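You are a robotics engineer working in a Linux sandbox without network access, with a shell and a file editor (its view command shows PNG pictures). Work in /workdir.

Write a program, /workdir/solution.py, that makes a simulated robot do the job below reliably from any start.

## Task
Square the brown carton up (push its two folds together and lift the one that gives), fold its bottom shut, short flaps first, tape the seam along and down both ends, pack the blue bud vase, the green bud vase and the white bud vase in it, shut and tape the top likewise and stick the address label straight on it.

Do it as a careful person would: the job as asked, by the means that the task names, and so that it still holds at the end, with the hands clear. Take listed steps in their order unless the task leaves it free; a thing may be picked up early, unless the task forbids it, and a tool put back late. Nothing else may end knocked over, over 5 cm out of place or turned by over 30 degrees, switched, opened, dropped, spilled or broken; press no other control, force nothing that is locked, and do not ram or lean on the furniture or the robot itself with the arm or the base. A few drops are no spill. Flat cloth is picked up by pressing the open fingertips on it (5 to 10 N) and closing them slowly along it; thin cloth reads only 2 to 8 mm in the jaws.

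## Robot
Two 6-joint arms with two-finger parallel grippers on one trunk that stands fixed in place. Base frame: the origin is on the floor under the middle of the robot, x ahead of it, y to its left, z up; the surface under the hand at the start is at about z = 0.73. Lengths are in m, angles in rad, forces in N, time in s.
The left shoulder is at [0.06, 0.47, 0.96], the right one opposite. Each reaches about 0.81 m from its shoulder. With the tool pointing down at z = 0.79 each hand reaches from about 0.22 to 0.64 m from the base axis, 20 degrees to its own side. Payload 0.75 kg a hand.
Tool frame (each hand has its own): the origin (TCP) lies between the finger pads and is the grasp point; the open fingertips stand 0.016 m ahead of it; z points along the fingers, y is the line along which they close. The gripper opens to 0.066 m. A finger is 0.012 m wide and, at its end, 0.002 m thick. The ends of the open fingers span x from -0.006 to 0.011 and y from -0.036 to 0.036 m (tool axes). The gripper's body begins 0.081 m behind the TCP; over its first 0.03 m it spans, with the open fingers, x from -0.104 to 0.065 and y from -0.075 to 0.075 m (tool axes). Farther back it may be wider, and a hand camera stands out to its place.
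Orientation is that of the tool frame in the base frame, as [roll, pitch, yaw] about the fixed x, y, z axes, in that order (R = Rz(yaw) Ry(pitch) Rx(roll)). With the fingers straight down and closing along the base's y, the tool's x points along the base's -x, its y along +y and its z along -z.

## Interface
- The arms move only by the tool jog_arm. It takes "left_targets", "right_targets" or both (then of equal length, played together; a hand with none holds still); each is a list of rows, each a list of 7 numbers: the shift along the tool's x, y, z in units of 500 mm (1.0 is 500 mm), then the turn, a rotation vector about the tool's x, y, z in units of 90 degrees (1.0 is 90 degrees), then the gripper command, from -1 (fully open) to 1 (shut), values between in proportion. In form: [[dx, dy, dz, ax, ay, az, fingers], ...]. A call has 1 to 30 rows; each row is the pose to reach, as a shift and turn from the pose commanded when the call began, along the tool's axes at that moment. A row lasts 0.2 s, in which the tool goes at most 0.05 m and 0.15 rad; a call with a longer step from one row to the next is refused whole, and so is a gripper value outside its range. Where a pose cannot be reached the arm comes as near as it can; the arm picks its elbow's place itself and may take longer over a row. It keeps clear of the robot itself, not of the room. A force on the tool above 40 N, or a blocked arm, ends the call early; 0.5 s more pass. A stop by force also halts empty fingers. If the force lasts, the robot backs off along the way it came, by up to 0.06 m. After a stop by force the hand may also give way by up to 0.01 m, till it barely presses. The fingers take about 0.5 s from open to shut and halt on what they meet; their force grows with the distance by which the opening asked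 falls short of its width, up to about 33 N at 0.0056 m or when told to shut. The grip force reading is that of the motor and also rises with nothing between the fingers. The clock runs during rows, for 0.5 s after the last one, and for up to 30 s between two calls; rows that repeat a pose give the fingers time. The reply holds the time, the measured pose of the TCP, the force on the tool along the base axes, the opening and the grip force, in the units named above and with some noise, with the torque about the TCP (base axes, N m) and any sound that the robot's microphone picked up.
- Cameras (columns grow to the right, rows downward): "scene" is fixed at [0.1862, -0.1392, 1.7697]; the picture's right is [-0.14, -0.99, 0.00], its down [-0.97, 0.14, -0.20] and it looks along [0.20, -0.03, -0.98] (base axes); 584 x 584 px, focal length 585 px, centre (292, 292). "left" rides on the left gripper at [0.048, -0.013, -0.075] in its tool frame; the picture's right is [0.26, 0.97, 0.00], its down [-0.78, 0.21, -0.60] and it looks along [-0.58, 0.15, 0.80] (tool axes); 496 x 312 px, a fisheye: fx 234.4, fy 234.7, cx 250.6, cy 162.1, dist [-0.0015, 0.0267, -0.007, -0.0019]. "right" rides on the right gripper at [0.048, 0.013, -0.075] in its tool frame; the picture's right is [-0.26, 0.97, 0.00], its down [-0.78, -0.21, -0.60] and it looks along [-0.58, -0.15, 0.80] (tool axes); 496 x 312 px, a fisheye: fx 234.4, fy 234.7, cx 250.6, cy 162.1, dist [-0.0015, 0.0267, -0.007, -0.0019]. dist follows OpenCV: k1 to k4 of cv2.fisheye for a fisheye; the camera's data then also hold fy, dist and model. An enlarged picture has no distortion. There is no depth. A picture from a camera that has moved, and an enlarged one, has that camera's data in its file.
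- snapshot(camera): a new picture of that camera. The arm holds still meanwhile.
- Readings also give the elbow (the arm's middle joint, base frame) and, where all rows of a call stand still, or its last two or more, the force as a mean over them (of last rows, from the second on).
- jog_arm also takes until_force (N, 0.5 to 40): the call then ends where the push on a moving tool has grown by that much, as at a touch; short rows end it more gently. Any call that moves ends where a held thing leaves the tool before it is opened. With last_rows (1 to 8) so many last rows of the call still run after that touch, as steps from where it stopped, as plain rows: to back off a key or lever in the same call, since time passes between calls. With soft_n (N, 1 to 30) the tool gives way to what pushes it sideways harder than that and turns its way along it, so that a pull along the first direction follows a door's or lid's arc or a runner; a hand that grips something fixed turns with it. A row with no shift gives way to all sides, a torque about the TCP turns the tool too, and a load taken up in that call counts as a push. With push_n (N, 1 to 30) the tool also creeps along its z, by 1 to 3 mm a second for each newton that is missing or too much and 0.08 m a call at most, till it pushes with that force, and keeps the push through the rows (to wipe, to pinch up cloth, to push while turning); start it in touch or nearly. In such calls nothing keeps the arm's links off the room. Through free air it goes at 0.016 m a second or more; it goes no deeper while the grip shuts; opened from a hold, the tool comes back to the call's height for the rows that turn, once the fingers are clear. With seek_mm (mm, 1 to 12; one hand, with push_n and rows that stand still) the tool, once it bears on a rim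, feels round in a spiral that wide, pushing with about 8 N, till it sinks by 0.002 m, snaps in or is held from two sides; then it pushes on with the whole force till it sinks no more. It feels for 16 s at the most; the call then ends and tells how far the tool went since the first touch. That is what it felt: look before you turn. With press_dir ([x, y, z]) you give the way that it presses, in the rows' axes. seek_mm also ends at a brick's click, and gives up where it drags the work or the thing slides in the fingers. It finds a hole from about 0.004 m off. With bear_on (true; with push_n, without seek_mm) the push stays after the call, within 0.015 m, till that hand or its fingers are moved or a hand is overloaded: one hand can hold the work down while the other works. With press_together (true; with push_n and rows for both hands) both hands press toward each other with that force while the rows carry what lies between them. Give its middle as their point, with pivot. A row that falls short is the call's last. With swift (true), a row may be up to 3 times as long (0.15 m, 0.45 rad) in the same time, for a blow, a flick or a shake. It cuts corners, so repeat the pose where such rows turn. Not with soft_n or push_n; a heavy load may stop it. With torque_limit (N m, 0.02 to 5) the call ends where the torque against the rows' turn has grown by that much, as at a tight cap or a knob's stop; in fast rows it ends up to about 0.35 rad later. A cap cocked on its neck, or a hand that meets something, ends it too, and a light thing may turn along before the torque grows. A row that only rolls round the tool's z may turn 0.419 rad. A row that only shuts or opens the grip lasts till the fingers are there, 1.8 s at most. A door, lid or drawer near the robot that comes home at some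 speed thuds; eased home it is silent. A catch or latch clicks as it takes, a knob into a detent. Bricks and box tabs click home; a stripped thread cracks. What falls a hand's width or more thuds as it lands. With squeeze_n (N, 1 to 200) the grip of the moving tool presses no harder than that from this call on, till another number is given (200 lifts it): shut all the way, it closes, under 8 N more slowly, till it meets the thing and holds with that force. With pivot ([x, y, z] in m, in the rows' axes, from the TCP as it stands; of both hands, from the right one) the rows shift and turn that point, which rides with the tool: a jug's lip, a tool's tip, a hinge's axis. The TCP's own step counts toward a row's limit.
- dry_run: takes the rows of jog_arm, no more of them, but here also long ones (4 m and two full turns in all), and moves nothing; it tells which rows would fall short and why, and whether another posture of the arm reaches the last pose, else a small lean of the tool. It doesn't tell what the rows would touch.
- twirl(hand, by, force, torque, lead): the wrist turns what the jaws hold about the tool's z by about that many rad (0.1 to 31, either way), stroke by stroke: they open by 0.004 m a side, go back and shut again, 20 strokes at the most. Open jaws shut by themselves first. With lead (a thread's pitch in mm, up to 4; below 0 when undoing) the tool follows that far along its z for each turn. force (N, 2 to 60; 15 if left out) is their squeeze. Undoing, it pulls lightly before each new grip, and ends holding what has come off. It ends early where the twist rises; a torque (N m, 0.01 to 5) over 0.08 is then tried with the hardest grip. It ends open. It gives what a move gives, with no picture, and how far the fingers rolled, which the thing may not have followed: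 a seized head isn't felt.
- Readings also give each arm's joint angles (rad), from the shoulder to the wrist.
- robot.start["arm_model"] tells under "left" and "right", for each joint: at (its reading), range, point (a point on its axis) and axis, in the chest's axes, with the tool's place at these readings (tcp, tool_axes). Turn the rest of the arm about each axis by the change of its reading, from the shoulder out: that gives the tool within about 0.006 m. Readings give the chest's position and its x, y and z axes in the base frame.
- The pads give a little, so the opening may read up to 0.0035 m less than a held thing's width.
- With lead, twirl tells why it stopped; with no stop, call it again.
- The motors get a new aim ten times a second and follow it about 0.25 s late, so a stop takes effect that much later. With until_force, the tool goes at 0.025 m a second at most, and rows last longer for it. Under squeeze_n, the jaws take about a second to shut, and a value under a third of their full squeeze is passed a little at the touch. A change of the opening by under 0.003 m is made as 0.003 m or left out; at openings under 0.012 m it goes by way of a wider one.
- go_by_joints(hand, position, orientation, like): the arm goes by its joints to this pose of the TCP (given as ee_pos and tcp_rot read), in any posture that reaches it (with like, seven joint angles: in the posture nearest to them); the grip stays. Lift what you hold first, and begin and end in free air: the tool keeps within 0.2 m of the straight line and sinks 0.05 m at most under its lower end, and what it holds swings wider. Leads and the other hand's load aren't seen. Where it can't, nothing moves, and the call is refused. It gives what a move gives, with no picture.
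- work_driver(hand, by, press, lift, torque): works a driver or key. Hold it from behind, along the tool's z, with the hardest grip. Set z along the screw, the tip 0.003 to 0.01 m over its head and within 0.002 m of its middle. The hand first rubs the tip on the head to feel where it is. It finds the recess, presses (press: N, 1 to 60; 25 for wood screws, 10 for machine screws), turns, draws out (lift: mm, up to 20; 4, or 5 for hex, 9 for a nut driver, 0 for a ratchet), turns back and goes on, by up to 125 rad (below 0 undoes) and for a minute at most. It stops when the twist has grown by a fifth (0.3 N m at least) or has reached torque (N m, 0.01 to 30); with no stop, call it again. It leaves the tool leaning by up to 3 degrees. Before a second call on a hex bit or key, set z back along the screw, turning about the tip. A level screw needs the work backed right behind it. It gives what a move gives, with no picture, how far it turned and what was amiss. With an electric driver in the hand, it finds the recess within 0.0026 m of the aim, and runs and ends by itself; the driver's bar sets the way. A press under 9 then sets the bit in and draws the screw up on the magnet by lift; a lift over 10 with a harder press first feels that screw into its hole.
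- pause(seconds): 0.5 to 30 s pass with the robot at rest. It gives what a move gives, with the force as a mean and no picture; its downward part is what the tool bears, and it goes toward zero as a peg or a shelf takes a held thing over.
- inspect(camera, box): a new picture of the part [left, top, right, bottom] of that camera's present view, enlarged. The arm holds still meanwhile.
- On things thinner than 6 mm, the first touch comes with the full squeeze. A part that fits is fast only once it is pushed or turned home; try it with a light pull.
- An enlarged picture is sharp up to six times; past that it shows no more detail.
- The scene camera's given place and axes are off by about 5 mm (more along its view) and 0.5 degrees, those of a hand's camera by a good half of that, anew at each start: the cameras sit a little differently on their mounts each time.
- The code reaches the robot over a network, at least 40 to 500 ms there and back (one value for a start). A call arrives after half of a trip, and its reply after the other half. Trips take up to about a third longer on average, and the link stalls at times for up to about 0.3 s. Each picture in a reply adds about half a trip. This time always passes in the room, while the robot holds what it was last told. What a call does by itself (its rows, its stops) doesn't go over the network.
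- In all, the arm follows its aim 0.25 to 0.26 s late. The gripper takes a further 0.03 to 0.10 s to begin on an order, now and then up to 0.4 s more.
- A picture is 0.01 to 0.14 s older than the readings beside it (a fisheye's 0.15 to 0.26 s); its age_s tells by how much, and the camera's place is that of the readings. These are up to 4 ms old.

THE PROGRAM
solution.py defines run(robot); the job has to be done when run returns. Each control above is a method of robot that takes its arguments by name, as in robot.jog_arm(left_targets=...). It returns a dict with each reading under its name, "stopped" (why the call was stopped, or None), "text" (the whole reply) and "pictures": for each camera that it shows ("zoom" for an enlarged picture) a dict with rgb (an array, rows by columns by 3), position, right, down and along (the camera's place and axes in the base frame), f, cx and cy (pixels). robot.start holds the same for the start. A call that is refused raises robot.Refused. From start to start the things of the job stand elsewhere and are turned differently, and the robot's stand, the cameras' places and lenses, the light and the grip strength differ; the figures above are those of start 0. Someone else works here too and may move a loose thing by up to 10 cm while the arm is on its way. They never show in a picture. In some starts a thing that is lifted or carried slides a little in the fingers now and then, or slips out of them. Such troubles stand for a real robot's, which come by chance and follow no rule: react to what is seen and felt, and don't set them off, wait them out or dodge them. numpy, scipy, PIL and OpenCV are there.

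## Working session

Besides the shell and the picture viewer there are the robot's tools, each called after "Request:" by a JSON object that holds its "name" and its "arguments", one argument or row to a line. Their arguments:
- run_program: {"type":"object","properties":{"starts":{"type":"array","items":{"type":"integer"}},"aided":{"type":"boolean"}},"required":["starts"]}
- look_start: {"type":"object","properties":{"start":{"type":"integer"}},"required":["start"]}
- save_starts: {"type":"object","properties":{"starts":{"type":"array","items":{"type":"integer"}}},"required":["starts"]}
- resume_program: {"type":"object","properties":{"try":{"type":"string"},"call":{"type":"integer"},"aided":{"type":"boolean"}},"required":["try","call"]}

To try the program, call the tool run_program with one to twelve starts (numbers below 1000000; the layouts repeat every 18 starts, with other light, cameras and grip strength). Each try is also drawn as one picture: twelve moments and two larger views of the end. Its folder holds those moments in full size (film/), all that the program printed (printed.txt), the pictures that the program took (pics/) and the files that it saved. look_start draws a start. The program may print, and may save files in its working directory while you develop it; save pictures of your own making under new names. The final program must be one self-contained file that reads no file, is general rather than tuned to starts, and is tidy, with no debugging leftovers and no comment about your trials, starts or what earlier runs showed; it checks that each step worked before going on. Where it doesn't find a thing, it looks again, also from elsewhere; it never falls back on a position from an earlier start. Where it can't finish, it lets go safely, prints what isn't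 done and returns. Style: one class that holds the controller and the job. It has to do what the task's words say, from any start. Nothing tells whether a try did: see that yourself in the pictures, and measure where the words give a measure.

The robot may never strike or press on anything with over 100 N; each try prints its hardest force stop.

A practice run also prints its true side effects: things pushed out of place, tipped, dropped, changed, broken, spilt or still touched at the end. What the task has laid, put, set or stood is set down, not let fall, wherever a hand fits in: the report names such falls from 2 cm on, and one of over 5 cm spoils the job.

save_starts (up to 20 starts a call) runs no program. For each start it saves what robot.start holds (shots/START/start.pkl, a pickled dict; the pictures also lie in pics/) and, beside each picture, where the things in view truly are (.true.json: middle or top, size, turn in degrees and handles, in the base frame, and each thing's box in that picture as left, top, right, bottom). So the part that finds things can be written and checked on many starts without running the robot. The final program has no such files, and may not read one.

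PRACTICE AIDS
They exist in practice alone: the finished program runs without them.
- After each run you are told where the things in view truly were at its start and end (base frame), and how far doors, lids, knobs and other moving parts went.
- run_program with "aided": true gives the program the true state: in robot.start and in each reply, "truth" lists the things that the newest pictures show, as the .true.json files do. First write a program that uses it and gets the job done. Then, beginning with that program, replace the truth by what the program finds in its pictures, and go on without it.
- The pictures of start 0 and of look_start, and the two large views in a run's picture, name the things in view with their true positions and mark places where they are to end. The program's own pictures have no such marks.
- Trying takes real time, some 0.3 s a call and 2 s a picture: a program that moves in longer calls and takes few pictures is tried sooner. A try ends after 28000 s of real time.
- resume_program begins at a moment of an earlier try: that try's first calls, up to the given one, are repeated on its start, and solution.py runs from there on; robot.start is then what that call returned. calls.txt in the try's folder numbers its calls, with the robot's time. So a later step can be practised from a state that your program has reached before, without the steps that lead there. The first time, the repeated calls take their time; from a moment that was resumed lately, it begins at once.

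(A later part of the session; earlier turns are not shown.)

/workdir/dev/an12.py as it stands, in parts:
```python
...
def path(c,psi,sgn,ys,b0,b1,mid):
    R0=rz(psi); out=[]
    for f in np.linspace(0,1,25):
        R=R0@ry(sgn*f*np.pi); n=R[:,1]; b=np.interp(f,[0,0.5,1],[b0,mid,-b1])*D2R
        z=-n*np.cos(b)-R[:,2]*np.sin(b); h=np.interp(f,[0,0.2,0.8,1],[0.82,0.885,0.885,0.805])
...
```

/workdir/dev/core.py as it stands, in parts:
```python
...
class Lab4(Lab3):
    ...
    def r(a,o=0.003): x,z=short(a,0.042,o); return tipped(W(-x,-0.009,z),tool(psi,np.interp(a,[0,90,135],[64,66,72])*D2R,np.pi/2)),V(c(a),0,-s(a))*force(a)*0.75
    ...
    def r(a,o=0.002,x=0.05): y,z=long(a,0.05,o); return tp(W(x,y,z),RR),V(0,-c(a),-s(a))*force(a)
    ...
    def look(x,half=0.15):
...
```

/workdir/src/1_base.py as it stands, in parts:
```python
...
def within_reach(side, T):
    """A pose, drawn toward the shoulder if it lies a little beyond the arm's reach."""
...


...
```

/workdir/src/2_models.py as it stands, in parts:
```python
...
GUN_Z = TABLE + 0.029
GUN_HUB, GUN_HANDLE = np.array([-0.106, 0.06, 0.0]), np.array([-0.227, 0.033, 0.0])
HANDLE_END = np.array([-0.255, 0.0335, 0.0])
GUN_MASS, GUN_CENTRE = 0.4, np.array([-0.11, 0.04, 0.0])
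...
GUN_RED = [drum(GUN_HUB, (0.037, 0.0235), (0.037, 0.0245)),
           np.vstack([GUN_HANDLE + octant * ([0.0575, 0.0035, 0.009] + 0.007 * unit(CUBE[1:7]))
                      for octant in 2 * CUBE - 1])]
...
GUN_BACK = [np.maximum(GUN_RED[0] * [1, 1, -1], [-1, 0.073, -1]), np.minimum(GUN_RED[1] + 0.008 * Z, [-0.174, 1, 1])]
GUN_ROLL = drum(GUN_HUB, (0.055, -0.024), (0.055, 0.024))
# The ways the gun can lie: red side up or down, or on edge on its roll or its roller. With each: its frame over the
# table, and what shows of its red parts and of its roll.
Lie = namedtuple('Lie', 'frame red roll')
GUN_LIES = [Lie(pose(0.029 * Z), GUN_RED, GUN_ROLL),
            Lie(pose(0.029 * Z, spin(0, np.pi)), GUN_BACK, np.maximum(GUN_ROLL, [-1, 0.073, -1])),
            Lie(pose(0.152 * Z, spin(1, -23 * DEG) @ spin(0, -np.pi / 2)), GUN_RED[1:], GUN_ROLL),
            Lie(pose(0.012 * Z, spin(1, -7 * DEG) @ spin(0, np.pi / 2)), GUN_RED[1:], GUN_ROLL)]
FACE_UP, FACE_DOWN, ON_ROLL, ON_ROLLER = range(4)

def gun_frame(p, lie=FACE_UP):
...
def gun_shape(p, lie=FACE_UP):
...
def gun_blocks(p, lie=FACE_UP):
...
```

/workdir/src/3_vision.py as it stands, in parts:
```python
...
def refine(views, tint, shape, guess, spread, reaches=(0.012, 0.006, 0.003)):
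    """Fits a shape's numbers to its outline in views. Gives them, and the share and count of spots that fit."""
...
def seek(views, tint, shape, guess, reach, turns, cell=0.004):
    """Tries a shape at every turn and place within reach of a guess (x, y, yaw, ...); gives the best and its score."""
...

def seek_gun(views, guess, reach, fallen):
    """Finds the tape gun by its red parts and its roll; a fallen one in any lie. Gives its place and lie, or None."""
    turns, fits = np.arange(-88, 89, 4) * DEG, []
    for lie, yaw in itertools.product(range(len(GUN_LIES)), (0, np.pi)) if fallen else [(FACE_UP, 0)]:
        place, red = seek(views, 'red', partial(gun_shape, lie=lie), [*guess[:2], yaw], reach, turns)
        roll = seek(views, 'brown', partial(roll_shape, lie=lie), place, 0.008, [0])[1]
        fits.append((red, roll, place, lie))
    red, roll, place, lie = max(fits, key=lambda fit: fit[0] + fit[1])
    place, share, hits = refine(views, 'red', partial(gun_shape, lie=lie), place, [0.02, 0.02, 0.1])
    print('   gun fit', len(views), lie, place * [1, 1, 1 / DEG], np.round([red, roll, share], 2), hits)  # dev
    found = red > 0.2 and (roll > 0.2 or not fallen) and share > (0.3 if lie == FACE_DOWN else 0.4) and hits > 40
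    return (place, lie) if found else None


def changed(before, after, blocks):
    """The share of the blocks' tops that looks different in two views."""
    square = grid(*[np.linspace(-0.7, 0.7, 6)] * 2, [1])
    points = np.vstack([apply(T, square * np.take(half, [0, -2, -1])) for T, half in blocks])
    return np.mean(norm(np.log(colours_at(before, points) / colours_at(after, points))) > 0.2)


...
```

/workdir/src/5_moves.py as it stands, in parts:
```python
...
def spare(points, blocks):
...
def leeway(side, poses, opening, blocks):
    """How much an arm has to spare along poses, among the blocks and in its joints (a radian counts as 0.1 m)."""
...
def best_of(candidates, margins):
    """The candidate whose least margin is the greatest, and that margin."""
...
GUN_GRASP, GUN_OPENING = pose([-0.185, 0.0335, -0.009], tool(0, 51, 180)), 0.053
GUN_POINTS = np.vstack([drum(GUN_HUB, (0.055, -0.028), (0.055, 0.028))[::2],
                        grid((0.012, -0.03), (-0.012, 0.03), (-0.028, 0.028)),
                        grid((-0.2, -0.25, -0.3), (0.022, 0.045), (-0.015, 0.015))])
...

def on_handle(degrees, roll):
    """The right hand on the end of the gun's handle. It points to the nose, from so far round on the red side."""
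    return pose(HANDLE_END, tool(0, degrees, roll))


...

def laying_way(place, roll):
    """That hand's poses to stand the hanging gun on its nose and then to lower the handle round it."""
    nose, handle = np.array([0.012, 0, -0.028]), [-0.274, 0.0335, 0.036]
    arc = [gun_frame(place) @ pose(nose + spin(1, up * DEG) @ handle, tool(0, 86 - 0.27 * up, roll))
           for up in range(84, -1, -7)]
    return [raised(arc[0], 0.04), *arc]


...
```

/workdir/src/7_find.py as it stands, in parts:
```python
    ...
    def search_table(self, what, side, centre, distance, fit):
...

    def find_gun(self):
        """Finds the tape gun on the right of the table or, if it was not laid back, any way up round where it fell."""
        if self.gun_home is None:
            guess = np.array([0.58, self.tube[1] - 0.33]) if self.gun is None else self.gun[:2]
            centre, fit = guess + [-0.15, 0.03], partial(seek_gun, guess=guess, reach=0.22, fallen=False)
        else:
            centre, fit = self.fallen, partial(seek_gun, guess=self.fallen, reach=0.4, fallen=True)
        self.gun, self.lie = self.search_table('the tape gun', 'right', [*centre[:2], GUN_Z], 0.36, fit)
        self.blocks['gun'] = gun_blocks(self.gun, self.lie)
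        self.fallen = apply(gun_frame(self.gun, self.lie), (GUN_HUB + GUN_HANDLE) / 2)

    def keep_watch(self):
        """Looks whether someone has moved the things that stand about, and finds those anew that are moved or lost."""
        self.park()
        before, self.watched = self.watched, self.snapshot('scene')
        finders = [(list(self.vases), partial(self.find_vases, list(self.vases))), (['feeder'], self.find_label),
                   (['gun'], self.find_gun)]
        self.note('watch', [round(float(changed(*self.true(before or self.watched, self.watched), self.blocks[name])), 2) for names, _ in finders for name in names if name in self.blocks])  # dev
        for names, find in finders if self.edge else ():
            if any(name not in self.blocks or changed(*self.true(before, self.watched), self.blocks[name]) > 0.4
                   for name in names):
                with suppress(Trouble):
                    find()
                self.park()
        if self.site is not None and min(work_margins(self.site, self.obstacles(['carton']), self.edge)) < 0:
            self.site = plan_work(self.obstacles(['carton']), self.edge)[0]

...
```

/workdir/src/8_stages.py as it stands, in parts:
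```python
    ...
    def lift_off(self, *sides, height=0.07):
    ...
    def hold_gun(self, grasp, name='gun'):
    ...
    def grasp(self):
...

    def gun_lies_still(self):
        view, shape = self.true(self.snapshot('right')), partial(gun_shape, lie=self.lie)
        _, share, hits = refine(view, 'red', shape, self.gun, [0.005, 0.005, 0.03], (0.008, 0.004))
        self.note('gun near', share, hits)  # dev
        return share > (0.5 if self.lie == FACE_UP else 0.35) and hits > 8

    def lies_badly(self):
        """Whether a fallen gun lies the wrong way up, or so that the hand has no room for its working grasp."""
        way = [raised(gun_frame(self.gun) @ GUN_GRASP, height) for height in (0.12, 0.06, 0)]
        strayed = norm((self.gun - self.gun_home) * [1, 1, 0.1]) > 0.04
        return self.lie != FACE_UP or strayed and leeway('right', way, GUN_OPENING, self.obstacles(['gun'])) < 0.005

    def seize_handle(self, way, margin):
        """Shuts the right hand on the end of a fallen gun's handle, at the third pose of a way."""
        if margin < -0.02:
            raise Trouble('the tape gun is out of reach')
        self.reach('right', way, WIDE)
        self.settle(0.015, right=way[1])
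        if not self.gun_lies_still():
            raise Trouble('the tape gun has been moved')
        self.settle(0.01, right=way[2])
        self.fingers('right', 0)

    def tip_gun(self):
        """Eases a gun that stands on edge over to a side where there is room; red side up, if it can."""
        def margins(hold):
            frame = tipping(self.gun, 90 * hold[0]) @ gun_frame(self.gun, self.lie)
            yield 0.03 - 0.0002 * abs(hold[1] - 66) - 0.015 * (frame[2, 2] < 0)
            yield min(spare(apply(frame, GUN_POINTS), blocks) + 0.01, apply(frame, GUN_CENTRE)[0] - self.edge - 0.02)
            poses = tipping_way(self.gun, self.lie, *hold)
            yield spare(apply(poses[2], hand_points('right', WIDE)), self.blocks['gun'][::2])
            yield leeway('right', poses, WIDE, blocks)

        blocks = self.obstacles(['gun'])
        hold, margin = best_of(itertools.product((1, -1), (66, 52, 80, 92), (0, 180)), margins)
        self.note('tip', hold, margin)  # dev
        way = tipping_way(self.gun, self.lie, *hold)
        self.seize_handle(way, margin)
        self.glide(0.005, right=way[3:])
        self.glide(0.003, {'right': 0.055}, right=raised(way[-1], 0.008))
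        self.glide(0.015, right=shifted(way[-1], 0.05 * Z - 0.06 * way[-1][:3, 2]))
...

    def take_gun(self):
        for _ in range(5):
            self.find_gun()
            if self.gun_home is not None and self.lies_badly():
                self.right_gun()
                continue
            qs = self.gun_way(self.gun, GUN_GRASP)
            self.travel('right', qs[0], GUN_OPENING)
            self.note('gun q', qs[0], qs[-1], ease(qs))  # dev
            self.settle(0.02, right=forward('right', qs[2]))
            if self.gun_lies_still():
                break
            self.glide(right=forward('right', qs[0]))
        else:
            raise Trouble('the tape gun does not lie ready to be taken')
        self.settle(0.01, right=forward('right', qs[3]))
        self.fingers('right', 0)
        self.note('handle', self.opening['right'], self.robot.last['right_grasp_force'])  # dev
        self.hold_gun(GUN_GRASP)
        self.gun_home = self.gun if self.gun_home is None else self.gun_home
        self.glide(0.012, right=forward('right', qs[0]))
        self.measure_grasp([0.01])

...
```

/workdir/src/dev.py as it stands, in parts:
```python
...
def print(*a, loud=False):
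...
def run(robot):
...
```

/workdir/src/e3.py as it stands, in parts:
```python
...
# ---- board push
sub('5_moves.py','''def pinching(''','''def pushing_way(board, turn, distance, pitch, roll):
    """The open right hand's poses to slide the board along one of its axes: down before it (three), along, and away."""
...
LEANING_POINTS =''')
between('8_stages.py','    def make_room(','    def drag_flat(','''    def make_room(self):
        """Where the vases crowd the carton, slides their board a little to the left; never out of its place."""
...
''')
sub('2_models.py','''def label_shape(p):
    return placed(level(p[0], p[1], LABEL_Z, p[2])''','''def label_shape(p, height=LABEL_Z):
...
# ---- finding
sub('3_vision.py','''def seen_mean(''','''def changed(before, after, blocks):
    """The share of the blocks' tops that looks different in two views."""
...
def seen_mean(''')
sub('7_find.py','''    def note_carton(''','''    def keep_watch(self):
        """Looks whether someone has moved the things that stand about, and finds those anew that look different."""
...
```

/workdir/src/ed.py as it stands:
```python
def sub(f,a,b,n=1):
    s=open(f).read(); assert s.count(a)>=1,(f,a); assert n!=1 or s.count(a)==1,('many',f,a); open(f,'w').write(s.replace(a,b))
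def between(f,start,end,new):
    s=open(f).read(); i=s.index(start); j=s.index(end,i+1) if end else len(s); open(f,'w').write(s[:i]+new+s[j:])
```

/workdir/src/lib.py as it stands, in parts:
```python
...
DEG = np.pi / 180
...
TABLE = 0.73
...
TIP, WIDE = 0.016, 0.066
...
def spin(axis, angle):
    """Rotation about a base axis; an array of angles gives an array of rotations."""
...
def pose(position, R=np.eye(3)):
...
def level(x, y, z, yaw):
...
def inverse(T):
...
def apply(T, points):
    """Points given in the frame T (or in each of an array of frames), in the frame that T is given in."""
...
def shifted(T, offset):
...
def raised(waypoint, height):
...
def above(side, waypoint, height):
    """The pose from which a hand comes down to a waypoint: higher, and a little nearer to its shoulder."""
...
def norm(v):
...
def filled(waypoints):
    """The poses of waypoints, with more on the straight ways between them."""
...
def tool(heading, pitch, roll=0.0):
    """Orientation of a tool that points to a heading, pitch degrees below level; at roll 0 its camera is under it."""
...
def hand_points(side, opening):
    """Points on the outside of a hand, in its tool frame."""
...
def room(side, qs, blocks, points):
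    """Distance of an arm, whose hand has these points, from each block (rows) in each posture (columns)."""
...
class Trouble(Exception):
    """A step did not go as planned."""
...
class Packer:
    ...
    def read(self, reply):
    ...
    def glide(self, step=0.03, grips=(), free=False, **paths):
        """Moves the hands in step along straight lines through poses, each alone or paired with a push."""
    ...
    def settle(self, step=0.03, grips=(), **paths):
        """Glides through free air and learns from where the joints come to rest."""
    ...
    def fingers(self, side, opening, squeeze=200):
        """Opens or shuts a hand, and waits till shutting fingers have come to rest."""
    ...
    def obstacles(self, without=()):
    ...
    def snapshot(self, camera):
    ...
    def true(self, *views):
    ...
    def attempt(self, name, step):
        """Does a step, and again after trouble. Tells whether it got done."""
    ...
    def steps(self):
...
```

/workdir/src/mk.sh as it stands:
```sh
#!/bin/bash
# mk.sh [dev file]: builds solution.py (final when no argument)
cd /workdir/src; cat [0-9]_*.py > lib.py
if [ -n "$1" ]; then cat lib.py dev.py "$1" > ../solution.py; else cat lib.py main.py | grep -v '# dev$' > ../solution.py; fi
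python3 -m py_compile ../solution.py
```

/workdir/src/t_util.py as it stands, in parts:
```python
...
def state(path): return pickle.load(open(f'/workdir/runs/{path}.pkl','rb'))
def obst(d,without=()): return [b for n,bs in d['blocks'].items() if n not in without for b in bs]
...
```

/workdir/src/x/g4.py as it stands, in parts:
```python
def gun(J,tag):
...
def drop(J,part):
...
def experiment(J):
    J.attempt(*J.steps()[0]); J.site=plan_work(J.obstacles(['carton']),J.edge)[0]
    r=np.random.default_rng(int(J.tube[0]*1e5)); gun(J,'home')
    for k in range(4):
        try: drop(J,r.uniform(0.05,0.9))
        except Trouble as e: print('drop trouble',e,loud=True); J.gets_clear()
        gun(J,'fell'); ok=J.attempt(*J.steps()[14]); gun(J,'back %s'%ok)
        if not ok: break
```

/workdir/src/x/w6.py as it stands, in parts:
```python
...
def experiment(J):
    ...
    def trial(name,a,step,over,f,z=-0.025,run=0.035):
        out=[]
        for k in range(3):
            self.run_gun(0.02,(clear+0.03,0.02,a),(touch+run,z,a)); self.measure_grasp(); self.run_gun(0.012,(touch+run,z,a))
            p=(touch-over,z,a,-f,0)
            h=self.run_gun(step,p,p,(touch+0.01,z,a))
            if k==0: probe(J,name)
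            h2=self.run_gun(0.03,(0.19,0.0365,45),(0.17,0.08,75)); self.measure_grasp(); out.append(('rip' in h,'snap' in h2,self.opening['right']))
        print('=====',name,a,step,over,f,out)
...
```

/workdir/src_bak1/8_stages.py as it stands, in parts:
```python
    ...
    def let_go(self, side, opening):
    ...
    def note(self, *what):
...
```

View /workdir/view/a.png

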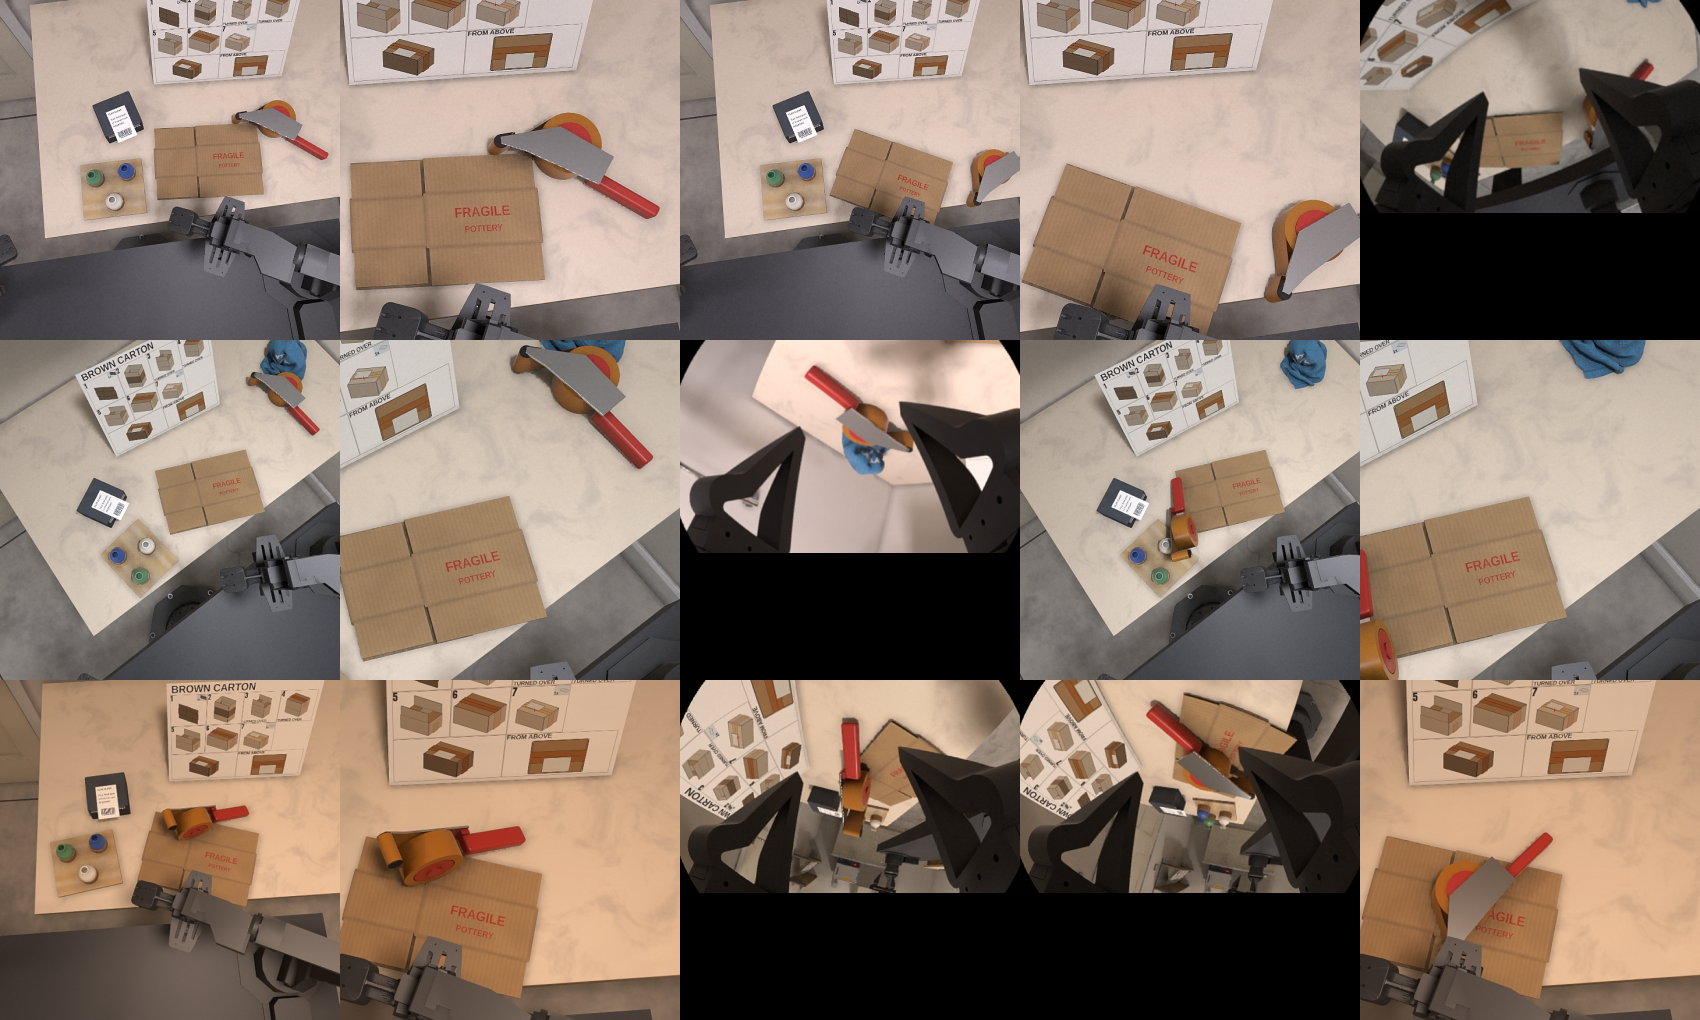

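```bash
cd /workdir/src; python3 - <<'EOF'
from ed import *
between('3_vision.py','def seek_gun(','def changed(before','''def seek_gun(views, guess, reach, hypotheses):
    """Tries the tape gun, by its red parts and its roll, in some lies and directions. Gives the best with its scores."""
    turns, fits = np.arange(-88, 89, 4) * DEG, []
    for lie, yaw in hypotheses:
        place, red = seek(views, 'red', partial(gun_shape, lie=lie), [*guess[:2], yaw], reach, turns)
        fits.append((place, lie, red, seek(views, 'brown', partial(roll_shape, lie=lie), place, 0.008, [0])[1]))
    return max(fits, key=lambda fit: fit[2] + fit[3])


''')
between('7_find.py','    def find_gun(self):','    def keep_watch','''    def find_gun(self):
        """Finds the tape gun on the right of the table or, if it was not laid back, in any lie round where it fell."""
        def fit(views):
            place, lie, red, roll = seek_gun(views, guess, reach, hypotheses)
            place, share, hits = refine(views, 'red', partial(gun_shape, lie=lie), place, [0.02, 0.02, 0.1])
            self.note('gun fit', len(views), lie, place * [1, 1, 1 / DEG], np.round([red, roll, share], 2), hits)  # dev
            if red + roll > 0.45 or red > 0.2 and roll > 0.08:
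                self.fallen = apply(gun_frame(place, lie), (GUN_HUB + GUN_HANDLE) / 2)
            found = red > 0.2 and roll > 0.08 and share > (0.4 if lie == FACE_UP else 0.28) and hits > 40
            return (place, lie) if found else None

        if self.gun_home is None:
            guess = np.array([0.58, self.tube[1] - 0.33]) if self.gun is None else self.gun[:2]
            centre, reach, hypotheses = guess + [-0.15, 0.03], 0.22, [(FACE_UP, 0)]
        else:
            centre, guess, reach = self.fallen, self.fallen, 0.4
            hypotheses = list(itertools.product(range(len(GUN_LIES)), (0, np.pi)))
        self.gun, self.lie = self.search_table('the tape gun', 'right', [*centre[:2], GUN_Z], 0.36, fit)
        self.blocks['gun'] = gun_blocks(self.gun, self.lie)

''')
sub('7_find.py','''            if red + roll > 0.45 or red > 0.2 and roll > 0.08:
''','''            if red + roll > 0.28:
''')
between('5_moves.py','def on_handle(','def laying_way','''def on_handle(place, lie, pitch, roll):
    """The right hand's poses down to the end of a fallen gun's handle. It points to the nose."""
    x, y, z = apply(gun_frame(place, lie), HANDLE_END)
    hand = pose([x, y, z + GUN_LIES[lie].rise], tool(place[2], pitch, roll))
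    return [raised(hand, 0.1), raised(hand, 0.04), hand]


def tipping(place, degrees):
    """The motion of a gun that stands on edge, as it tips so far to its right."""
    edge = level(*place[:2], TABLE, place[2]) @ pose(-0.022 * np.sign(degrees) * Y)
    return edge @ pose(0 * Z, spin(0, degrees * DEG)) @ inverse(edge)


def tipping_way(place, lie, sense, pitch, roll):
    """That hand's poses down to such a gun (three), and on till the gun is past its balance."""
    down = on_handle(place, lie, pitch, roll)
    return down + [tipping(place, sense * degrees) @ down[2] for degrees in range(9, 46, 9)]


def hanging_way(place, lie, pitch, roll):
    """That hand's poses down to a fallen gun (three), and up till the gun hangs from it."""
    down = on_handle(place, lie, pitch, roll)
    return down + [raised(down[2], 0.12), above('right', on_handle(place, lie, 90, roll)[2], 0.31)]


''')
between('2_models.py','# The ways the gun can lie','FACE_UP, FACE_DOWN','''# The ways the gun can lie: red side up or down, or on edge on its roll or its roller. With each: its frame over the
# table, what shows of its red parts and of its roll, and how far above the handle's end the hand takes it.
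Lie = namedtuple('Lie', 'frame red roll rise')
GUN_LIES = [Lie(pose(0.029 * Z), GUN_RED, GUN_ROLL, 0.003),
            Lie(pose(0.029 * Z, spin(0, np.pi)), GUN_BACK, np.maximum(GUN_ROLL, [-1, 0.073, -1]), -0.005),
            Lie(pose(0.152 * Z, spin(1, -23 * DEG) @ spin(0, -np.pi / 2)), GUN_RED[1:], GUN_ROLL, 0.002),
            Lie(pose(0.012 * Z, spin(1, -7 * DEG) @ spin(0, np.pi / 2)), GUN_RED[1:], GUN_ROLL, 0.009)]
''')
between('8_stages.py','    def gun_lies_still','    def take_gun','''    def gun_lies_still(self):
        view = self.true(self.snapshot('right'))
        _, share, hits = refine(view, 'red', gun_shape, self.gun, [0.005, 0.005, 0.03], (0.008, 0.004))
        self.note('gun near', share, hits)  # dev
        return share > 0.5 and hits > 8

    def lies_badly(self):
        """Whether a fallen gun lies the wrong way up, or so that the hand has no room for its working grasp."""
        way = [raised(gun_frame(self.gun) @ GUN_GRASP, height) for height in (0.12, 0.06, 0)]
        strayed = norm((self.gun - self.gun_home) * [1, 1, 0.1]) > 0.04
        return self.lie != FACE_UP or strayed and leeway('right', way, GUN_OPENING, self.obstacles(['gun'])) < 0.005

    def seize_handle(self, plan, hold):
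        """Shuts the right hand on the end of a fallen gun's handle, after a close look. Gives the rest of its way."""
        def handle(place):
            return gun_shape(place, self.lie)[-1:]

        way = plan(self.gun, self.lie, *hold)
        self.reach('right', way, WIDE)
        self.settle(0.015, right=way[1])
        view = self.true(self.snapshot('right'))
        place, share, hits = refine(view, 'red', handle, self.gun, [0.01, 0.01, 0.05], (0.02, 0.012, 0.006))
        self.note('handle near', (place - self.gun) * [1000, 1000, 1 / DEG], share, hits)  # dev
        if share < 0.25 or hits < 6:
            raise Trouble('the tape gun has been moved')
        way = plan(place, self.lie, *hold)
        self.settle(0.01, right=way[1:3])
        self.fingers('right', 0)
        return way[3:]

    def tip_gun(self):
        """Eases a gun that stands on edge over onto a side, red side up if it can. Tells whether there was room."""
        def margins(hold):
            frame = tipping(self.gun, 90 * hold[0]) @ gun_frame(self.gun, self.lie)
            poses = tipping_way(self.gun, self.lie, *hold)
            yield 0.03 - 0.0002 * abs(hold[1] - 66) - 0.015 * (frame[2, 2] < 0)
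            yield min(spare(apply(frame, GUN_POINTS), blocks) + 0.01, apply(frame, GUN_CENTRE)[0] - self.edge - 0.02)
            yield spare(apply(poses[2], hand_points('right', WIDE)), self.blocks['gun'][::2])
            yield leeway('right', poses, WIDE, blocks)

        blocks = self.obstacles(['gun'])
        hold, margin = best_of(itertools.product((1, -1), (66, 52, 80, 92), (0, 180)), margins)
        self.note('tip', hold, margin)  # dev
        if margin > -0.008:
            way = self.seize_handle(tipping_way, hold)
            self.glide(0.005, right=way)
            self.glide(0.003, {'right': 0.055}, right=raised(way[-1], 0.008))
            self.glide(0.015, right=shifted(way[-1], 0.05 * Z - 0.06 * way[-1][:3, 2]))
            self.blocks['gun'] = [(tipping(self.gun, 90 * hold[0]) @ T, half) for T, half in self.blocks['gun']]
        return margin > -0.008

    def hang_gun(self):
        """Lifts a fallen gun by the end of its handle, so that it turns in the fingers and hangs nose down."""
        def margins(hold):
            yield 0.03 - 0.0002 * (88 - hold[0])
            yield leeway('right', filled(hanging_way(self.gun, self.lie, *hold)), WIDE, blocks)
            yield leeway('right', laying_way(self.gun_home, hold[1] + turned), 0, blocks) + 0.01

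        blocks, turned = self.obstacles(['gun']), 180 * (self.lie == FACE_DOWN)
        hold, margin = best_of(itertools.product((88, 74, 60), (0, 180)), margins)
        self.note('hang', hold, margin)  # dev
        if margin < (-0.035 if self.retrying else -0.02):
            raise Trouble('the tape gun is out of reach')
        way = self.seize_handle(hanging_way, hold)
        self.hold_gun(pose(HANDLE_END, tool(0, 0, hold[1] + turned)), 'hanging gun')
        self.glide(0.012, right=way)

    def lay_gun(self):
        """Lays the hanging gun down in its place, red side up."""
        way = laying_way(self.gun_home, 180 * (self.grasp[1, 1] < 0))
        self.fallen = apply(gun_frame(self.gun_home), GUN_HUB)
        self.reach('right', way)
        self.glide(0.01, right=way[1:])
        self.let_go('right', GUN_OPENING)
        self.lift_off('right', height=0.1)
        self.blocks['gun'] = gun_blocks(self.gun_home)

    def right_gun(self):
        """Looks once more at a gun that lies badly, and brings it a step nearer to how it should lie."""
        self.find_gun()
        if self.lie not in (ON_ROLL, ON_ROLLER) or not self.tip_gun():
            self.hang_gun()
            self.lay_gun()

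''')
EOF
python3 wrap.py; ./mk.sh x/all.py; cat > t76.py <<'EOF'
from t_util import *
import importlib.util,subprocess
subprocess.run('cat ../src_bak15/[0-9]_*.py > /tmp/oldlib.py',shell=True)
sys.path.insert(0,'/tmp'); import oldlib as O
p=np.array([0.5,-0.5,0.3])
for lie in (0,1):
  for roll in (0,180):
    old=O.hanging_way(p,lie==1,74,roll); new=hanging_way(p,lie,74,roll+180*lie)
    print(lie,roll,[np.abs(a-b).max().round(3) for a,b in zip(old,new)], np.abs(O.on_handle(0,roll)-pose(HANDLE_END,tool(0,0,roll+360*lie))).max().round(3))
for lie in range(4): print(on_handle(p,lie,80,0)[2][2,3]-TABLE)
EOF
python3 t76.py
```

```text
manual 184     """Tries the tape gun, by its red parts and its roll, in some lies and directions. Gives the best with its scores."""
0 0 [np.float64(0.003), np.float64(0.003), np.float64(0.0), np.float64(0.003), np.float64(0.003)] 0.0
0 180 [np.float64(0.003), np.float64(0.003), np.float64(0.0), np.float64(0.003), np.float64(0.003)] 0.0
1 0 [np.float64(0.005), np.float64(0.005), np.float64(0.0), np.float64(0.005), np.float64(0.005)] 0.0
1 180 [np.float64(0.005), np.float64(0.005), np.float64(0.0), np.float64(0.005), np.float64(0.005)] 0.0
0.03200000000000003
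0.02400000000000002
0.023526649644578512
0.023173613511671687
```

```bash
cd /workdir/src; python3 - <<'EOF'
from ed import *
sub('3_vision.py','''"""Tries the tape gun, by its red parts and its roll, in some lies and directions. Gives the best with its scores."""''','''"""Tries the tape gun in some lies and directions. Gives the best, with the scores of its red parts and roll."""''')
sub('x/g4.py','for k in range(4):\n        try: drop(J,r.uniform(0.05,0.9))','for k in range(3):\n        try: drop(J,r.uniform(0.05,0.6))')
sub('x/g4.py',"gun(J,'fell'); ok=J.attempt(*J.steps()[14]); gun(J,'back %s'%ok)","ok=J.attempt(*J.steps()[14]); print('back',ok,loud=True)")
EOF
python3 wrap.py; ./mk.sh x/g4.py
```

```text
(no output)
```

Request:
{"name": "run_program", "arguments": {
  "starts": [0,11]
}}

```text
start 0: the program ran to its end; ended at 635 s after 388 calls; force stops 0; side effects: none; picture: runs/157_start0/film.png
truly, at the start (base frame, m): brown carton middle [0.414, -0.231, 0.732], turned -92.0 degrees; bud vase middle [0.402, -0.038, 0.777], turned -91.0 degrees; brown carton inside top [0.372, -0.23, 0.798], turned -92.0 degrees; bud vase middle [0.395, 0.058, 0.777], turned -91.0 degrees; bud vase middle [0.316, 0.006, 0.777], turned -91.0 degrees; address label middle [0.538, -0.045, 0.805], turned -74.0 degrees; brown carton back wall middle [0.409, -0.361, 0.74], turned to 178.0 degrees (shut 90.0, open 0.0); vase board middle [0.36, 0.01, 0.736], turned 89.0 degrees; brown carton left wall middle [0.415, -0.196, 0.738], turned to 2.0 degrees (shut 90.0, open 0.0); brown carton back bottom flap middle [0.327, -0.358, 0.74], turned to 0.0 degrees (shut 90.0, open 0.0); brown carton back top flap middle [0.49, -0.364, 0.74], turned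 to 0.0 degrees (shut 90.0, open 0.0); brown carton front bottom flap middle [0.333, -0.228, 0.732], turned to 0.0 degrees (shut 90.0, open 0.0); brown carton front top flap middle [0.495, -0.235, 0.732], turned to 0.0 degrees (shut 90.0, open 0.0); brown carton left bottom flap middle [0.338, -0.193, 0.738], turned to 0.0 degrees (shut 90.0, open 0.0); brown carton left top flap middle [0.493, -0.199, 0.738], turned to 0.0 degrees (shut 90.0, open 0.0); label feeder middle [0.569, -0.036, 0.767], turned -74.0 degrees
truly, at the end (base frame, m): brown carton middle [0.414, -0.317, 0.732], turned -73.0 degrees; bud vase middle [0.411, -0.025, 0.777], turned -88.0 degrees; brown carton inside top [0.373, -0.329, 0.799], turned -73.0 degrees; bud vase middle [0.396, 0.058, 0.777], turned -91.0 degrees; bud vase middle [0.317, 0.007, 0.777], turned -91.0 degrees; address label middle [0.538, -0.045, 0.805], turned -74.0 degrees; brown carton left bottom flap middle [0.329, -0.306, 0.738], turned to 0.5 degrees (shut 90.0, open 0.0); brown carton front bottom flap middle [0.336, -0.341, 0.732], turned to -0.0 degrees (shut 90.0, open 0.0); brown carton left wall middle [0.403, -0.283, 0.738], turned to 2.0 degrees (shut 90.0, open 0.0); brown carton back bottom flap middle [0.374, -0.465, 0.74], turned to 0.5 degrees (shut 90.0, open 0.0); brown carton left top flap middle [0.477, -0.261, 0.738], turned to 0.3 degrees (shut 90.0, open 0.0); vase board middle [0.36, 0.011, 0.736], turned 89.0 degrees; brown carton front top flap middle [0.491, -0.293, 0.732], turned to 0.1 degrees (shut 90.0, open 0.0); brown carton back wall middle [0.452, -0.441, 0.74], turned to 178.0 degrees (shut 90.0, open 0.0)
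truly, parts that move: brown carton back wall turns from 90 (shut) to 0 (open) degrees: 178 at the start, 178 to 178 on the way, 178 at the end; brown carton left wall turns from 90 (shut) to 0 (open) degrees: 2 at the start, 2 to 2 on the way, 2 at the end; brown carton back bottom flap turns from 90 (shut) to 0 (open) degrees: 0 at the start, 0 to 0.9 on the way, 0.5 at the end; brown carton back top flap turns from 90 (shut) to 0 (open) degrees: 0 at the start, 0 to 0.6 on the way, 0.4 at the end; brown carton front bottom flap turns from 90 (shut) to 0 (open) degrees: 0 at the start, -0.1 to 0.5 on the way, -0 at the end; brown carton front top flap turns from 90 (shut) to 0 (open) degrees: 0 at the start, 0 to 0.1 on the way, 0.1 at the end; brown carton left bottom flap turns from 90 (shut) to 0 (open) degrees: 0 at the start, -0.1 to 0.5 on the way, 0.5 at the end; brown carton left top flap turns from 90 (shut) to 0 (open) degrees: 0 at the start, 0 to 0.3 on the way, 0.3 at the end
home call 74
drop at [ 0.511 -0.43   0.948] part 0.46
TROUBLE 0 call 94 NoneType: None
TROUBLE 0 call 98 NoneType: None
back True
drop at [ 0.514 -0.413  0.951] part 0.48
TROUBLE 1 call 203 NoneType: None
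TROUBLE 1 call 208 NoneType: None
TROUBLE 2 call 278 <run_path>.Trouble: the right hand has lost its hold
back True
drop at [ 0.532 -0.519  0.919] part 0.19
TROUBLE 2 call 347 NoneType: None
back True
end 635.2 calls 388 real 485 step 3 MB 233

start 11: the program ran to its end; ended at 275 s after 166 calls; force stops 0; side effects: none; picture: runs/157_start11/film.png
truly, at the start (base frame, m): brown carton middle [0.388, -0.334, 0.732], turned -63.0 degrees; bud vase middle [0.373, 0.011, 0.777], turned -93.0 degrees; brown carton inside top [0.351, -0.353, 0.798], turned -63.0 degrees; bud vase middle [0.371, 0.107, 0.777], turned -93.0 degrees; bud vase middle [0.29, 0.058, 0.777], turned -93.0 degrees; address label middle [0.477, -0.059, 0.805], turned -80.0 degrees; brown carton left wall middle [0.372, -0.302, 0.738], turned to 2.0 degrees (shut 90.0, open 0.0); brown carton left bottom flap middle [0.303, -0.338, 0.738], turned to 0.0 degrees (shut 90.0, open 0.0); vase board middle [0.333, 0.061, 0.736], turned 87.0 degrees; brown carton front bottom flap middle [0.316, -0.371, 0.732], turned to 0.0 degrees (shut 90.0, open 0.0); label feeder middle [0.508, -0.054, 0.767], turned -80.0 degrees; brown carton left top flap middle [0.441, -0.267, 0.738], turned to 0.0 degrees (shut 90.0, open 0.0); brown carton front top flap middle [0.46, -0.296, 0.732], turned to 0.0 degrees (shut 90.0, open 0.0); brown carton back wall middle [0.448, -0.449, 0.74], turned to 178.0 degrees (shut 90.0, open 0.0); brown carton back bottom flap middle [0.376, -0.486, 0.74], turned to 0.0 degrees (shut 90.0, open 0.0); brown carton back top flap middle [0.52, -0.412, 0.74], turned to 0.0 degrees (shut 90.0, open 0.0)
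truly, at the end (base frame, m): brown carton middle [0.385, -0.335, 0.732], turned -66.0 degrees; bud vase middle [0.373, 0.011, 0.777], turned -93.0 degrees; brown carton inside top [0.346, -0.353, 0.799], turned -66.0 degrees; bud vase middle [0.371, 0.107, 0.777], turned -93.0 degrees; bud vase middle [0.29, 0.058, 0.777], turned -93.0 degrees; address label middle [0.477, -0.059, 0.805], turned -80.0 degrees; brown carton left bottom flap middle [0.3, -0.335, 0.738], turned to -0.0 degrees (shut 90.0, open 0.0); brown carton front bottom flap middle [0.311, -0.369, 0.732], turned to 0.1 degrees (shut 90.0, open 0.0); brown carton left wall middle [0.37, -0.303, 0.738], turned to 2.0 degrees (shut 90.0, open 0.0); vase board middle [0.333, 0.061, 0.736], turned 87.0 degrees; brown carton left top flap middle [0.441, -0.272, 0.738], turned to -0.0 degrees (shut 90.0, open 0.0); brown carton front top flap middle [0.459, -0.302, 0.732], turned to 0.2 degrees (shut 90.0, open 0.0); brown carton back bottom flap middle [0.364, -0.487, 0.74], turned to 0.0 degrees (shut 90.0, open 0.0); brown carton back wall middle [0.438, -0.454, 0.74], turned to 178.0 degrees (shut 90.0, open 0.0)
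truly, parts that move: brown carton left wall turns from 90 (shut) to 0 (open) degrees: 2 at the start, 2 to 2 on the way, 2 at the end; brown carton left bottom flap turns from 90 (shut) to 0 (open) degrees: 0 at the start, 0 to 0 on the way, -0 at the end; brown carton front bottom flap turns from 90 (shut) to 0 (open) degrees: 0 at the start, 0 to 0.1 on the way, 0.1 at the end; brown carton left top flap turns from 90 (shut) to 0 (open) degrees: 0 at the start, 0 to 0 on the way, -0 at the end; brown carton front top flap turns from 90 (shut) to 0 (open) degrees: 0 at the start, 0 to 0.2 on the way, 0.2 at the end; brown carton back wall turns from 90 (shut) to 0 (open) degrees: 178 at the start, 178 to 178 on the way, 178 at the end; brown carton back bottom flap turns from 90 (shut) to 0 (open) degrees: 0 at the start, 0 to 0 on the way, 0 at the end; brown carton back top flap turns from 90 (shut) to 0 (open) degrees: 0 at the start, 0 to 0.7 on the way, 0.7 at the end
home call 74
drop at [ 0.481 -0.478  0.93 ] part 0.57
TROUBLE 0 call 94 NoneType: None
TROUBLE 1 call 116 <run_path>.Trouble: the tape gun is out of reach
TROUBLE 1 call 131 <run_path>.Trouble: the tape gun is out of reach
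TROUBLE 1 call 146 <run_path>.Trouble: the tape gun is out of reach
TROUBLE 1 call 161 <run_path>.Trouble: the tape gun is out of reach
back False
end 274.2 calls 166 real 184 step 1 MB 233
```

```bash
cd /workdir/runs; F='^  File\|^    [a-z~^].*(\|Traceback\|^ *[~^]*$\|^<run_path>\|watch\|things\|MARK\|after:\|NoneType\|trouble:\|gun q\|most recent\|^   l \[\|  handle 0\|laid l\|slip\|^Trouble\|STEP\|gun near 1.0'; for s in 0 11; do echo == $s; awk '/^home/,0' 157_start$s/log.txt | grep -v "$F" | cut -c1-150 | tr -s ' ' | head -42; done; grep -A6 "IN RECOVER" 157_start0/log.txt | tail -5 | cut -c1-200; grep -n "EASEL\b\|UNKNOWN" ../src/[125]_*.py
```

```text
== 0
home call 74
 gun fit 2 0 [ 0.568 -0.693 -17.844] [0.56 0.57 0.61] 107
drop at [ 0.511 -0.43 0.948] part 0.46
 >> 96 ['stopped (right hand): the held thing left the tool; the commanded pose is now the measured one']
IN RECOVER ~^^
 (self.ferry if self.load[side].mass else self.swing)(side, station)
 gun fit 2 2 [ 0.58 -0.492 -29.475] [0.24 0.54 0.68] 63
 gun fit 2 2 [ 0.578 -0.494 -30.754] [0.32 0.47 0.72] 67
 gun fit 2 2 [ 0.577 -0.496 -31.638] [0.34 0.47 0.66] 61
 tip (1, 52, 0) -0.005396939432779968
 handle near [-2.763 1.474 0.983] 0.5609756097560976 23
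 gun fit 2 0 [ 0.52 -0.63 -47.556] [0.56 0.55 0.53] 93
 gun fit 2 0 [ 0.52 -0.63 -47.944] [0.58 0.54 0.47] 82
 hang (60, 180) 0.00610665896812379
 handle near [-5.758 10.216 1.374] 0.9148936170212766 43
 gun fit 2 0 [ 0.57 -0.694 -16.343] [0.56 0.67 0.73] 130
back True
 gun fit 2 0 [ 0.583 -0.67 -10.092] [0.69 0.61 0.76] 133
drop at [ 0.514 -0.413 0.951] part 0.48
 >> 206 ['stopped (right hand): the held thing left the tool; the commanded pose is now the measured one']
IN RECOVER ^^
 (self.ferry if self.load[side].mass else self.swing)(side, station)
 gun fit 2 3 [ 0.262 -0.078 97.694] [0.34 0.09 0.67] 30
 gun fit 3 2 [ 0.258 -0.116 99.782] [0.38 0.06 0.43] 40
 gun fit 2 2 [ 0.422 -0.461 -47.339] [0.34 0.13 0.48] 33
 gun fit 4 2 [ 0.258 -0.116 99.754] [0.28 0.06 0.29] 41
 gun fit 3 2 [ 0.236 -0.125 105.903] [0.24 0.07 0.07] 8
 gun fit 1 3 [ 0.331 -0.384 -67.803] [0.41 0.2 0.46] 21
 gun fit 5 2 [ 0.258 -0.116 99.633] [0.24 0.1 0.27] 41
 gun fit 4 2 [ 0.422 -0.464 -47.662] [0.17 0.12 0.23] 31
 gun fit 1 2 [ 0.106 -0.297 209.774] [0.49 0. 0.18] 6
 gun fit 6 2 [ 0.258 -0.116 99.635] [0.21 0.1 0.24] 48
 gun fit 5 2 [ 0.422 -0.464 -47.662] [0.13 0.13 0.17] 31
 gun fit 1 2 [ 0.177 -0.087 119.545] [0.2 0.13 0.08] 4
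 gun fit 2 2 [ 0.256 -0.115 101.2 ] [0.65 0.29 0.59] 55
 gun fit 2 2 [ 0.263 -0.115 98.646] [0.64 0.23 0.69] 65
 tip (1, 52, 0) -0.00539693943278019
 handle near [-5.783 12.821 0.139] 0.4782608695652174 22
 gun fit 2 0 [ 0.379 -0.074 82.938] [0.31 0.56 0.58] 97
 gun fit 2 0 [ 0.382 -0.076 81.633] [0.33 0.56 0.54] 94
 hang (60, 180) 0.006106658968123901
 handle near [ -2.206 -12.512 -0.41 ] 0.625 30
== 11
home call 74
 gun fit 2 0 [ 0.568 -0.67 22.453] [0.54 0.45 0.63] 108
drop at [ 0.481 -0.478 0.93 ] part 0.57
 gun fit 2 0 [ 0.654 -0.293 94.998] [0.59 0.53 0.79] 134
 gun fit 2 0 [ 0.654 -0.293 95.084] [0.63 0.55 0.79] 128
 gun fit 2 0 [ 0.655 -0.293 94.93 ] [0.59 0.42 0.74] 120
 hang (88, 0) -1.0
TROUBLE 1 call 116 <run_path>.Trouble: the tape gun is out of reach
 gun fit 2 0 [ 0.654 -0.293 95.082] [0.63 0.55 0.81] 132
 gun fit 2 0 [ 0.656 -0.293 94.811] [0.6 0.41 0.7 ] 114
 hang (88, 0) -1.0
TROUBLE 1 call 131 <run_path>.Trouble: the tape gun is out of reach
 gun fit 2 0 [ 0.655 -0.293 95.01 ] [0.62 0.55 0.8 ] 129
 gun fit 2 0 [ 0.655 -0.294 94.92 ] [0.59 0.41 0.75] 121
 hang (88, 0) -1.0
TROUBLE 1 call 146 <run_path>.Trouble: the tape gun is out of reach
 gun fit 2 0 [ 0.654 -0.293 95.034] [0.63 0.55 0.79] 129
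 gun fit 2 0 [ 0.655 -0.294 94.846] [0.59 0.42 0.7 ] 114
 hang (88, 0) -1.0
TROUBLE 1 call 161 <run_path>.Trouble: the tape gun is out of reach
back False
end 274.2 calls 166 real 184 step 1 MB 233
    self.travel(side, PARK[side] + self.offsets(side))
    ~~~~~~~~~~~^^^^^^^^^^^^^^^^^^^^^^^^^^^^^^^^^^^^^^^
  File "solution.py", line 1437, in travel
    (self.ferry if self.load[side].mass else self.swing)(side, station)
    ~~~~~~~~~~~~~~~~~~~~~~~~~~~~~~~~~~~~~~~~~~~~~~~~~~~~^^^^^^^^^^^^^^^
../src/5_moves.py:4:EASEL = (pose([0.736, 0, 0.837], spin(1, 29 * DEG)), np.array([0.05, 1.5, 0.15]))
../src/5_moves.py:5:UNKNOWN = (pose([0.42, -0.2, TABLE]), np.array([0.2, 0.6, 0.1]))  # stands in for the things till they are found
```

```bash
cd /workdir/src; grep -h -A12 "^def within_reach\|^def filled" 1_base.py 5_moves.py; cat > t77.py <<'EOF'
from t_util import *
d=state('155_start4076/m14'); blocks=obst(d,['gun','carton']); home=d['gun_home']
def best(place,lie,holds,wayf):
    turned=180*(lie==1)
    def margins(hold):
        yield 0.03 - 0.0002 * (88 - hold[0]) - 0.0005*abs(hold[2] if len(hold)>2 else 0)
        yield leeway('right', filled(wayf(place, lie, *hold)), WIDE, blocks)
    return best_of(holds,margins)
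def new_way(place,lie,pitch,roll,lean=0):
    x, y, z = apply(gun_frame(place, lie), HANDLE_END)
    def hand(p,l): return pose([x, y, z + GUN_LIES[lie].rise], spin(2,place[2])@spin(0,l*DEG)@tool(0, p, roll))
    h=hand(pitch,lean)
    return [above('right',h,0.1),raised(h,0.04),h,above('right',h,0.12),within_reach('right',above('right',hand(90,0),0.31))]
for name,holds,f in (('old',list(itertools.product((88,74,60),(0,180))),hanging_way),('new',list(itertools.product((88,74,60,104),(0,180),(0,15,-15))),new_way)):
    print(name)
    for x in (0.25,0.35,0.45,0.55,0.62,0.66):
        row=[]
        for y in (-0.35,-0.5,-0.65,-0.75):
            s=''
            for yaw in np.arange(0,360,45)*DEG:
                p=np.array([x,y,yaw]); p[:2]-=(spin(2,yaw)@HANDLE_END)[:2]
                m=best(p,0,holds,f)[1]; s+='#' if m>0 else '+' if m>-0.02 else '-' if m>-0.035 else '.'
            row.append(s)
        print(x,*row)
EOF
time OMP_NUM_THREADS=1 python3 t77.py
```

```text
def filled(waypoints):
    """The poses of waypoints, with more on the straight ways between them."""
    poses = [split(waypoint)[0] for waypoint in waypoints]
    found = poses[:1]
    for A, B in zip(poses, poses[1:]):
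        found += between(A, B, 1 + int(np.divide(apart(A, B), (0.04, 0.15)).max()))
    return found


def tool(heading, pitch, roll=0.0):
    """Orientation of a tool that points to a heading, pitch degrees below level; at roll 0 its camera is under it."""
    return spin(2, heading) @ spin(1, (90 + pitch) * DEG) @ spin(2, roll * DEG)

--
def within_reach(side, T):
    """A pose, drawn toward the shoulder if it lies a little beyond the arm's reach."""
    wrist = T[:3, 3] - HAND * T[:3, 2] - SHOULDER[side]
    return shifted(T, -unit(wrist) * np.clip(norm(wrist) - 0.598, 0, 0.025))


def give(side, q, force, load):
    """How far the soft joints yield to the arm's weight, to a push with that force and to a load (mass, centre)."""
    T, elbow, wrist, axes = chain(side, q)
    pivots = np.array([SHOULDER[side], SHOULDER[side], elbow, wrist, wrist, wrist])
    upper, fore, hand = elbow - SHOULDER[side], wrist - elbow, T[:3, 3] - wrist
    arms = np.array([0 * Z, 0.059 * upper + 0.046 * fore + 0.012 * hand, 0.019 * fore + 0.008 * hand,
                     0.055 * hand, 0.04 * hand, 0 * Z])
old
0.25 #++###++ #++###++ ######## +++++###
0.35 ######## ######## ######## +++++##+
0.45 ######## ######## ######## +++++###
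0.55 ######## ######## ######## +++++###
0.62 #+--+--+ #+--+--+ #+....-+ ........
0.66 ........ -....... ........ ........
new
0.25 ######## ######## ######## ########
0.35 ######## ######## ######## ########
0.45 ######## ######## ######## ########
0.55 ######## ######## ######## ########
0.62 #+-+++-+ #+-+++-+ #+-+++-+ ++-+++-+
0.66 -...-... -...-... -...-... ........
real	0m10.887s
user	0m10.250s
sys	0m0.135s
```

```bash
cd /workdir/src; python3 - <<'EOF'
from ed import *
between('5_moves.py','def on_handle(','def tipping(','''def on_handle(place, lie, pitch, roll, lean=0):
    """The right hand's poses down to the end of a fallen gun's handle. It points to the nose, and may lean aside."""
    spot = apply(gun_frame(place, lie), HANDLE_END) + (GUN_LIES[lie].rise + 0.0002 * abs(lean)) * Z
    hand = pose(spot, spin(2, place[2]) @ spin(0, lean * DEG) @ tool(0, pitch, roll))
    return [above('right', hand, 0.1), raised(hand, 0.04), hand]


''')
between('5_moves.py','def hanging_way(','def laying_way','''def hanging_way(place, lie, pitch, roll, lean):
    """That hand's poses down to a fallen gun (three), and up till the gun hangs from it."""
    down, upright = on_handle(place, lie, pitch, roll, lean), on_handle(place, lie, 90, roll, lean / 2)[2]
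    return down + [above('right', down[2], 0.12), within_reach('right', above('right', upright, 0.31))]


''')
sub('8_stages.py',"yield 0.03 - 0.0002 * (88 - hold[0])\n","yield 0.03 - 0.0002 * abs(88 - hold[0]) - 0.0009 * abs(hold[2])\n")
sub('8_stages.py',"itertools.product((88, 74, 60), (0, 180))","itertools.product((88, 74, 102, 60), (0, 180), (0, 14, -14, 28, -28))")
s=open('t77.py').read()
s=s[:s.index('def new_way')]+s[s.index("for name,holds"):].replace("(('old',list(itertools.product((88,74,60),(0,180))),hanging_way),('new',list(itertools.product((88,74,60,104),(0,180),(0,15,-15))),new_way))","(('new',list(itertools.product((88,74,102,60),(0,180),(0,14,-14,28,-28))),hanging_way),)")
open('t77.py','w').write(s.replace('0.0005*abs','0.0009*abs'))
EOF
python3 wrap.py; ./mk.sh x/all.py; OMP_NUM_THREADS=1 python3 t77.py; grep MARK ../runs/157_start11/log.txt; cat > x/r1.py <<'EOF'
STATE='157_start11/m1'
def experiment(J):
    J.count-=1
    print('done',J.attempt(*J.steps()[14]),loud=True)
EOF
./mk.sh x/r1.py
```

```text
new
0.25 ######## ######## ######## ########
0.35 ######## ######## ######## ########
0.45 ######## ######## ######## ########
0.55 ######## ######## ######## ########
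0.62 #+++++++ #+++++++ #+++++++ ++++++++
0.66 -....... -....... -....... ........
MARK m0 call 1 t 1.3
MARK m1 call 98 t 164.7
```

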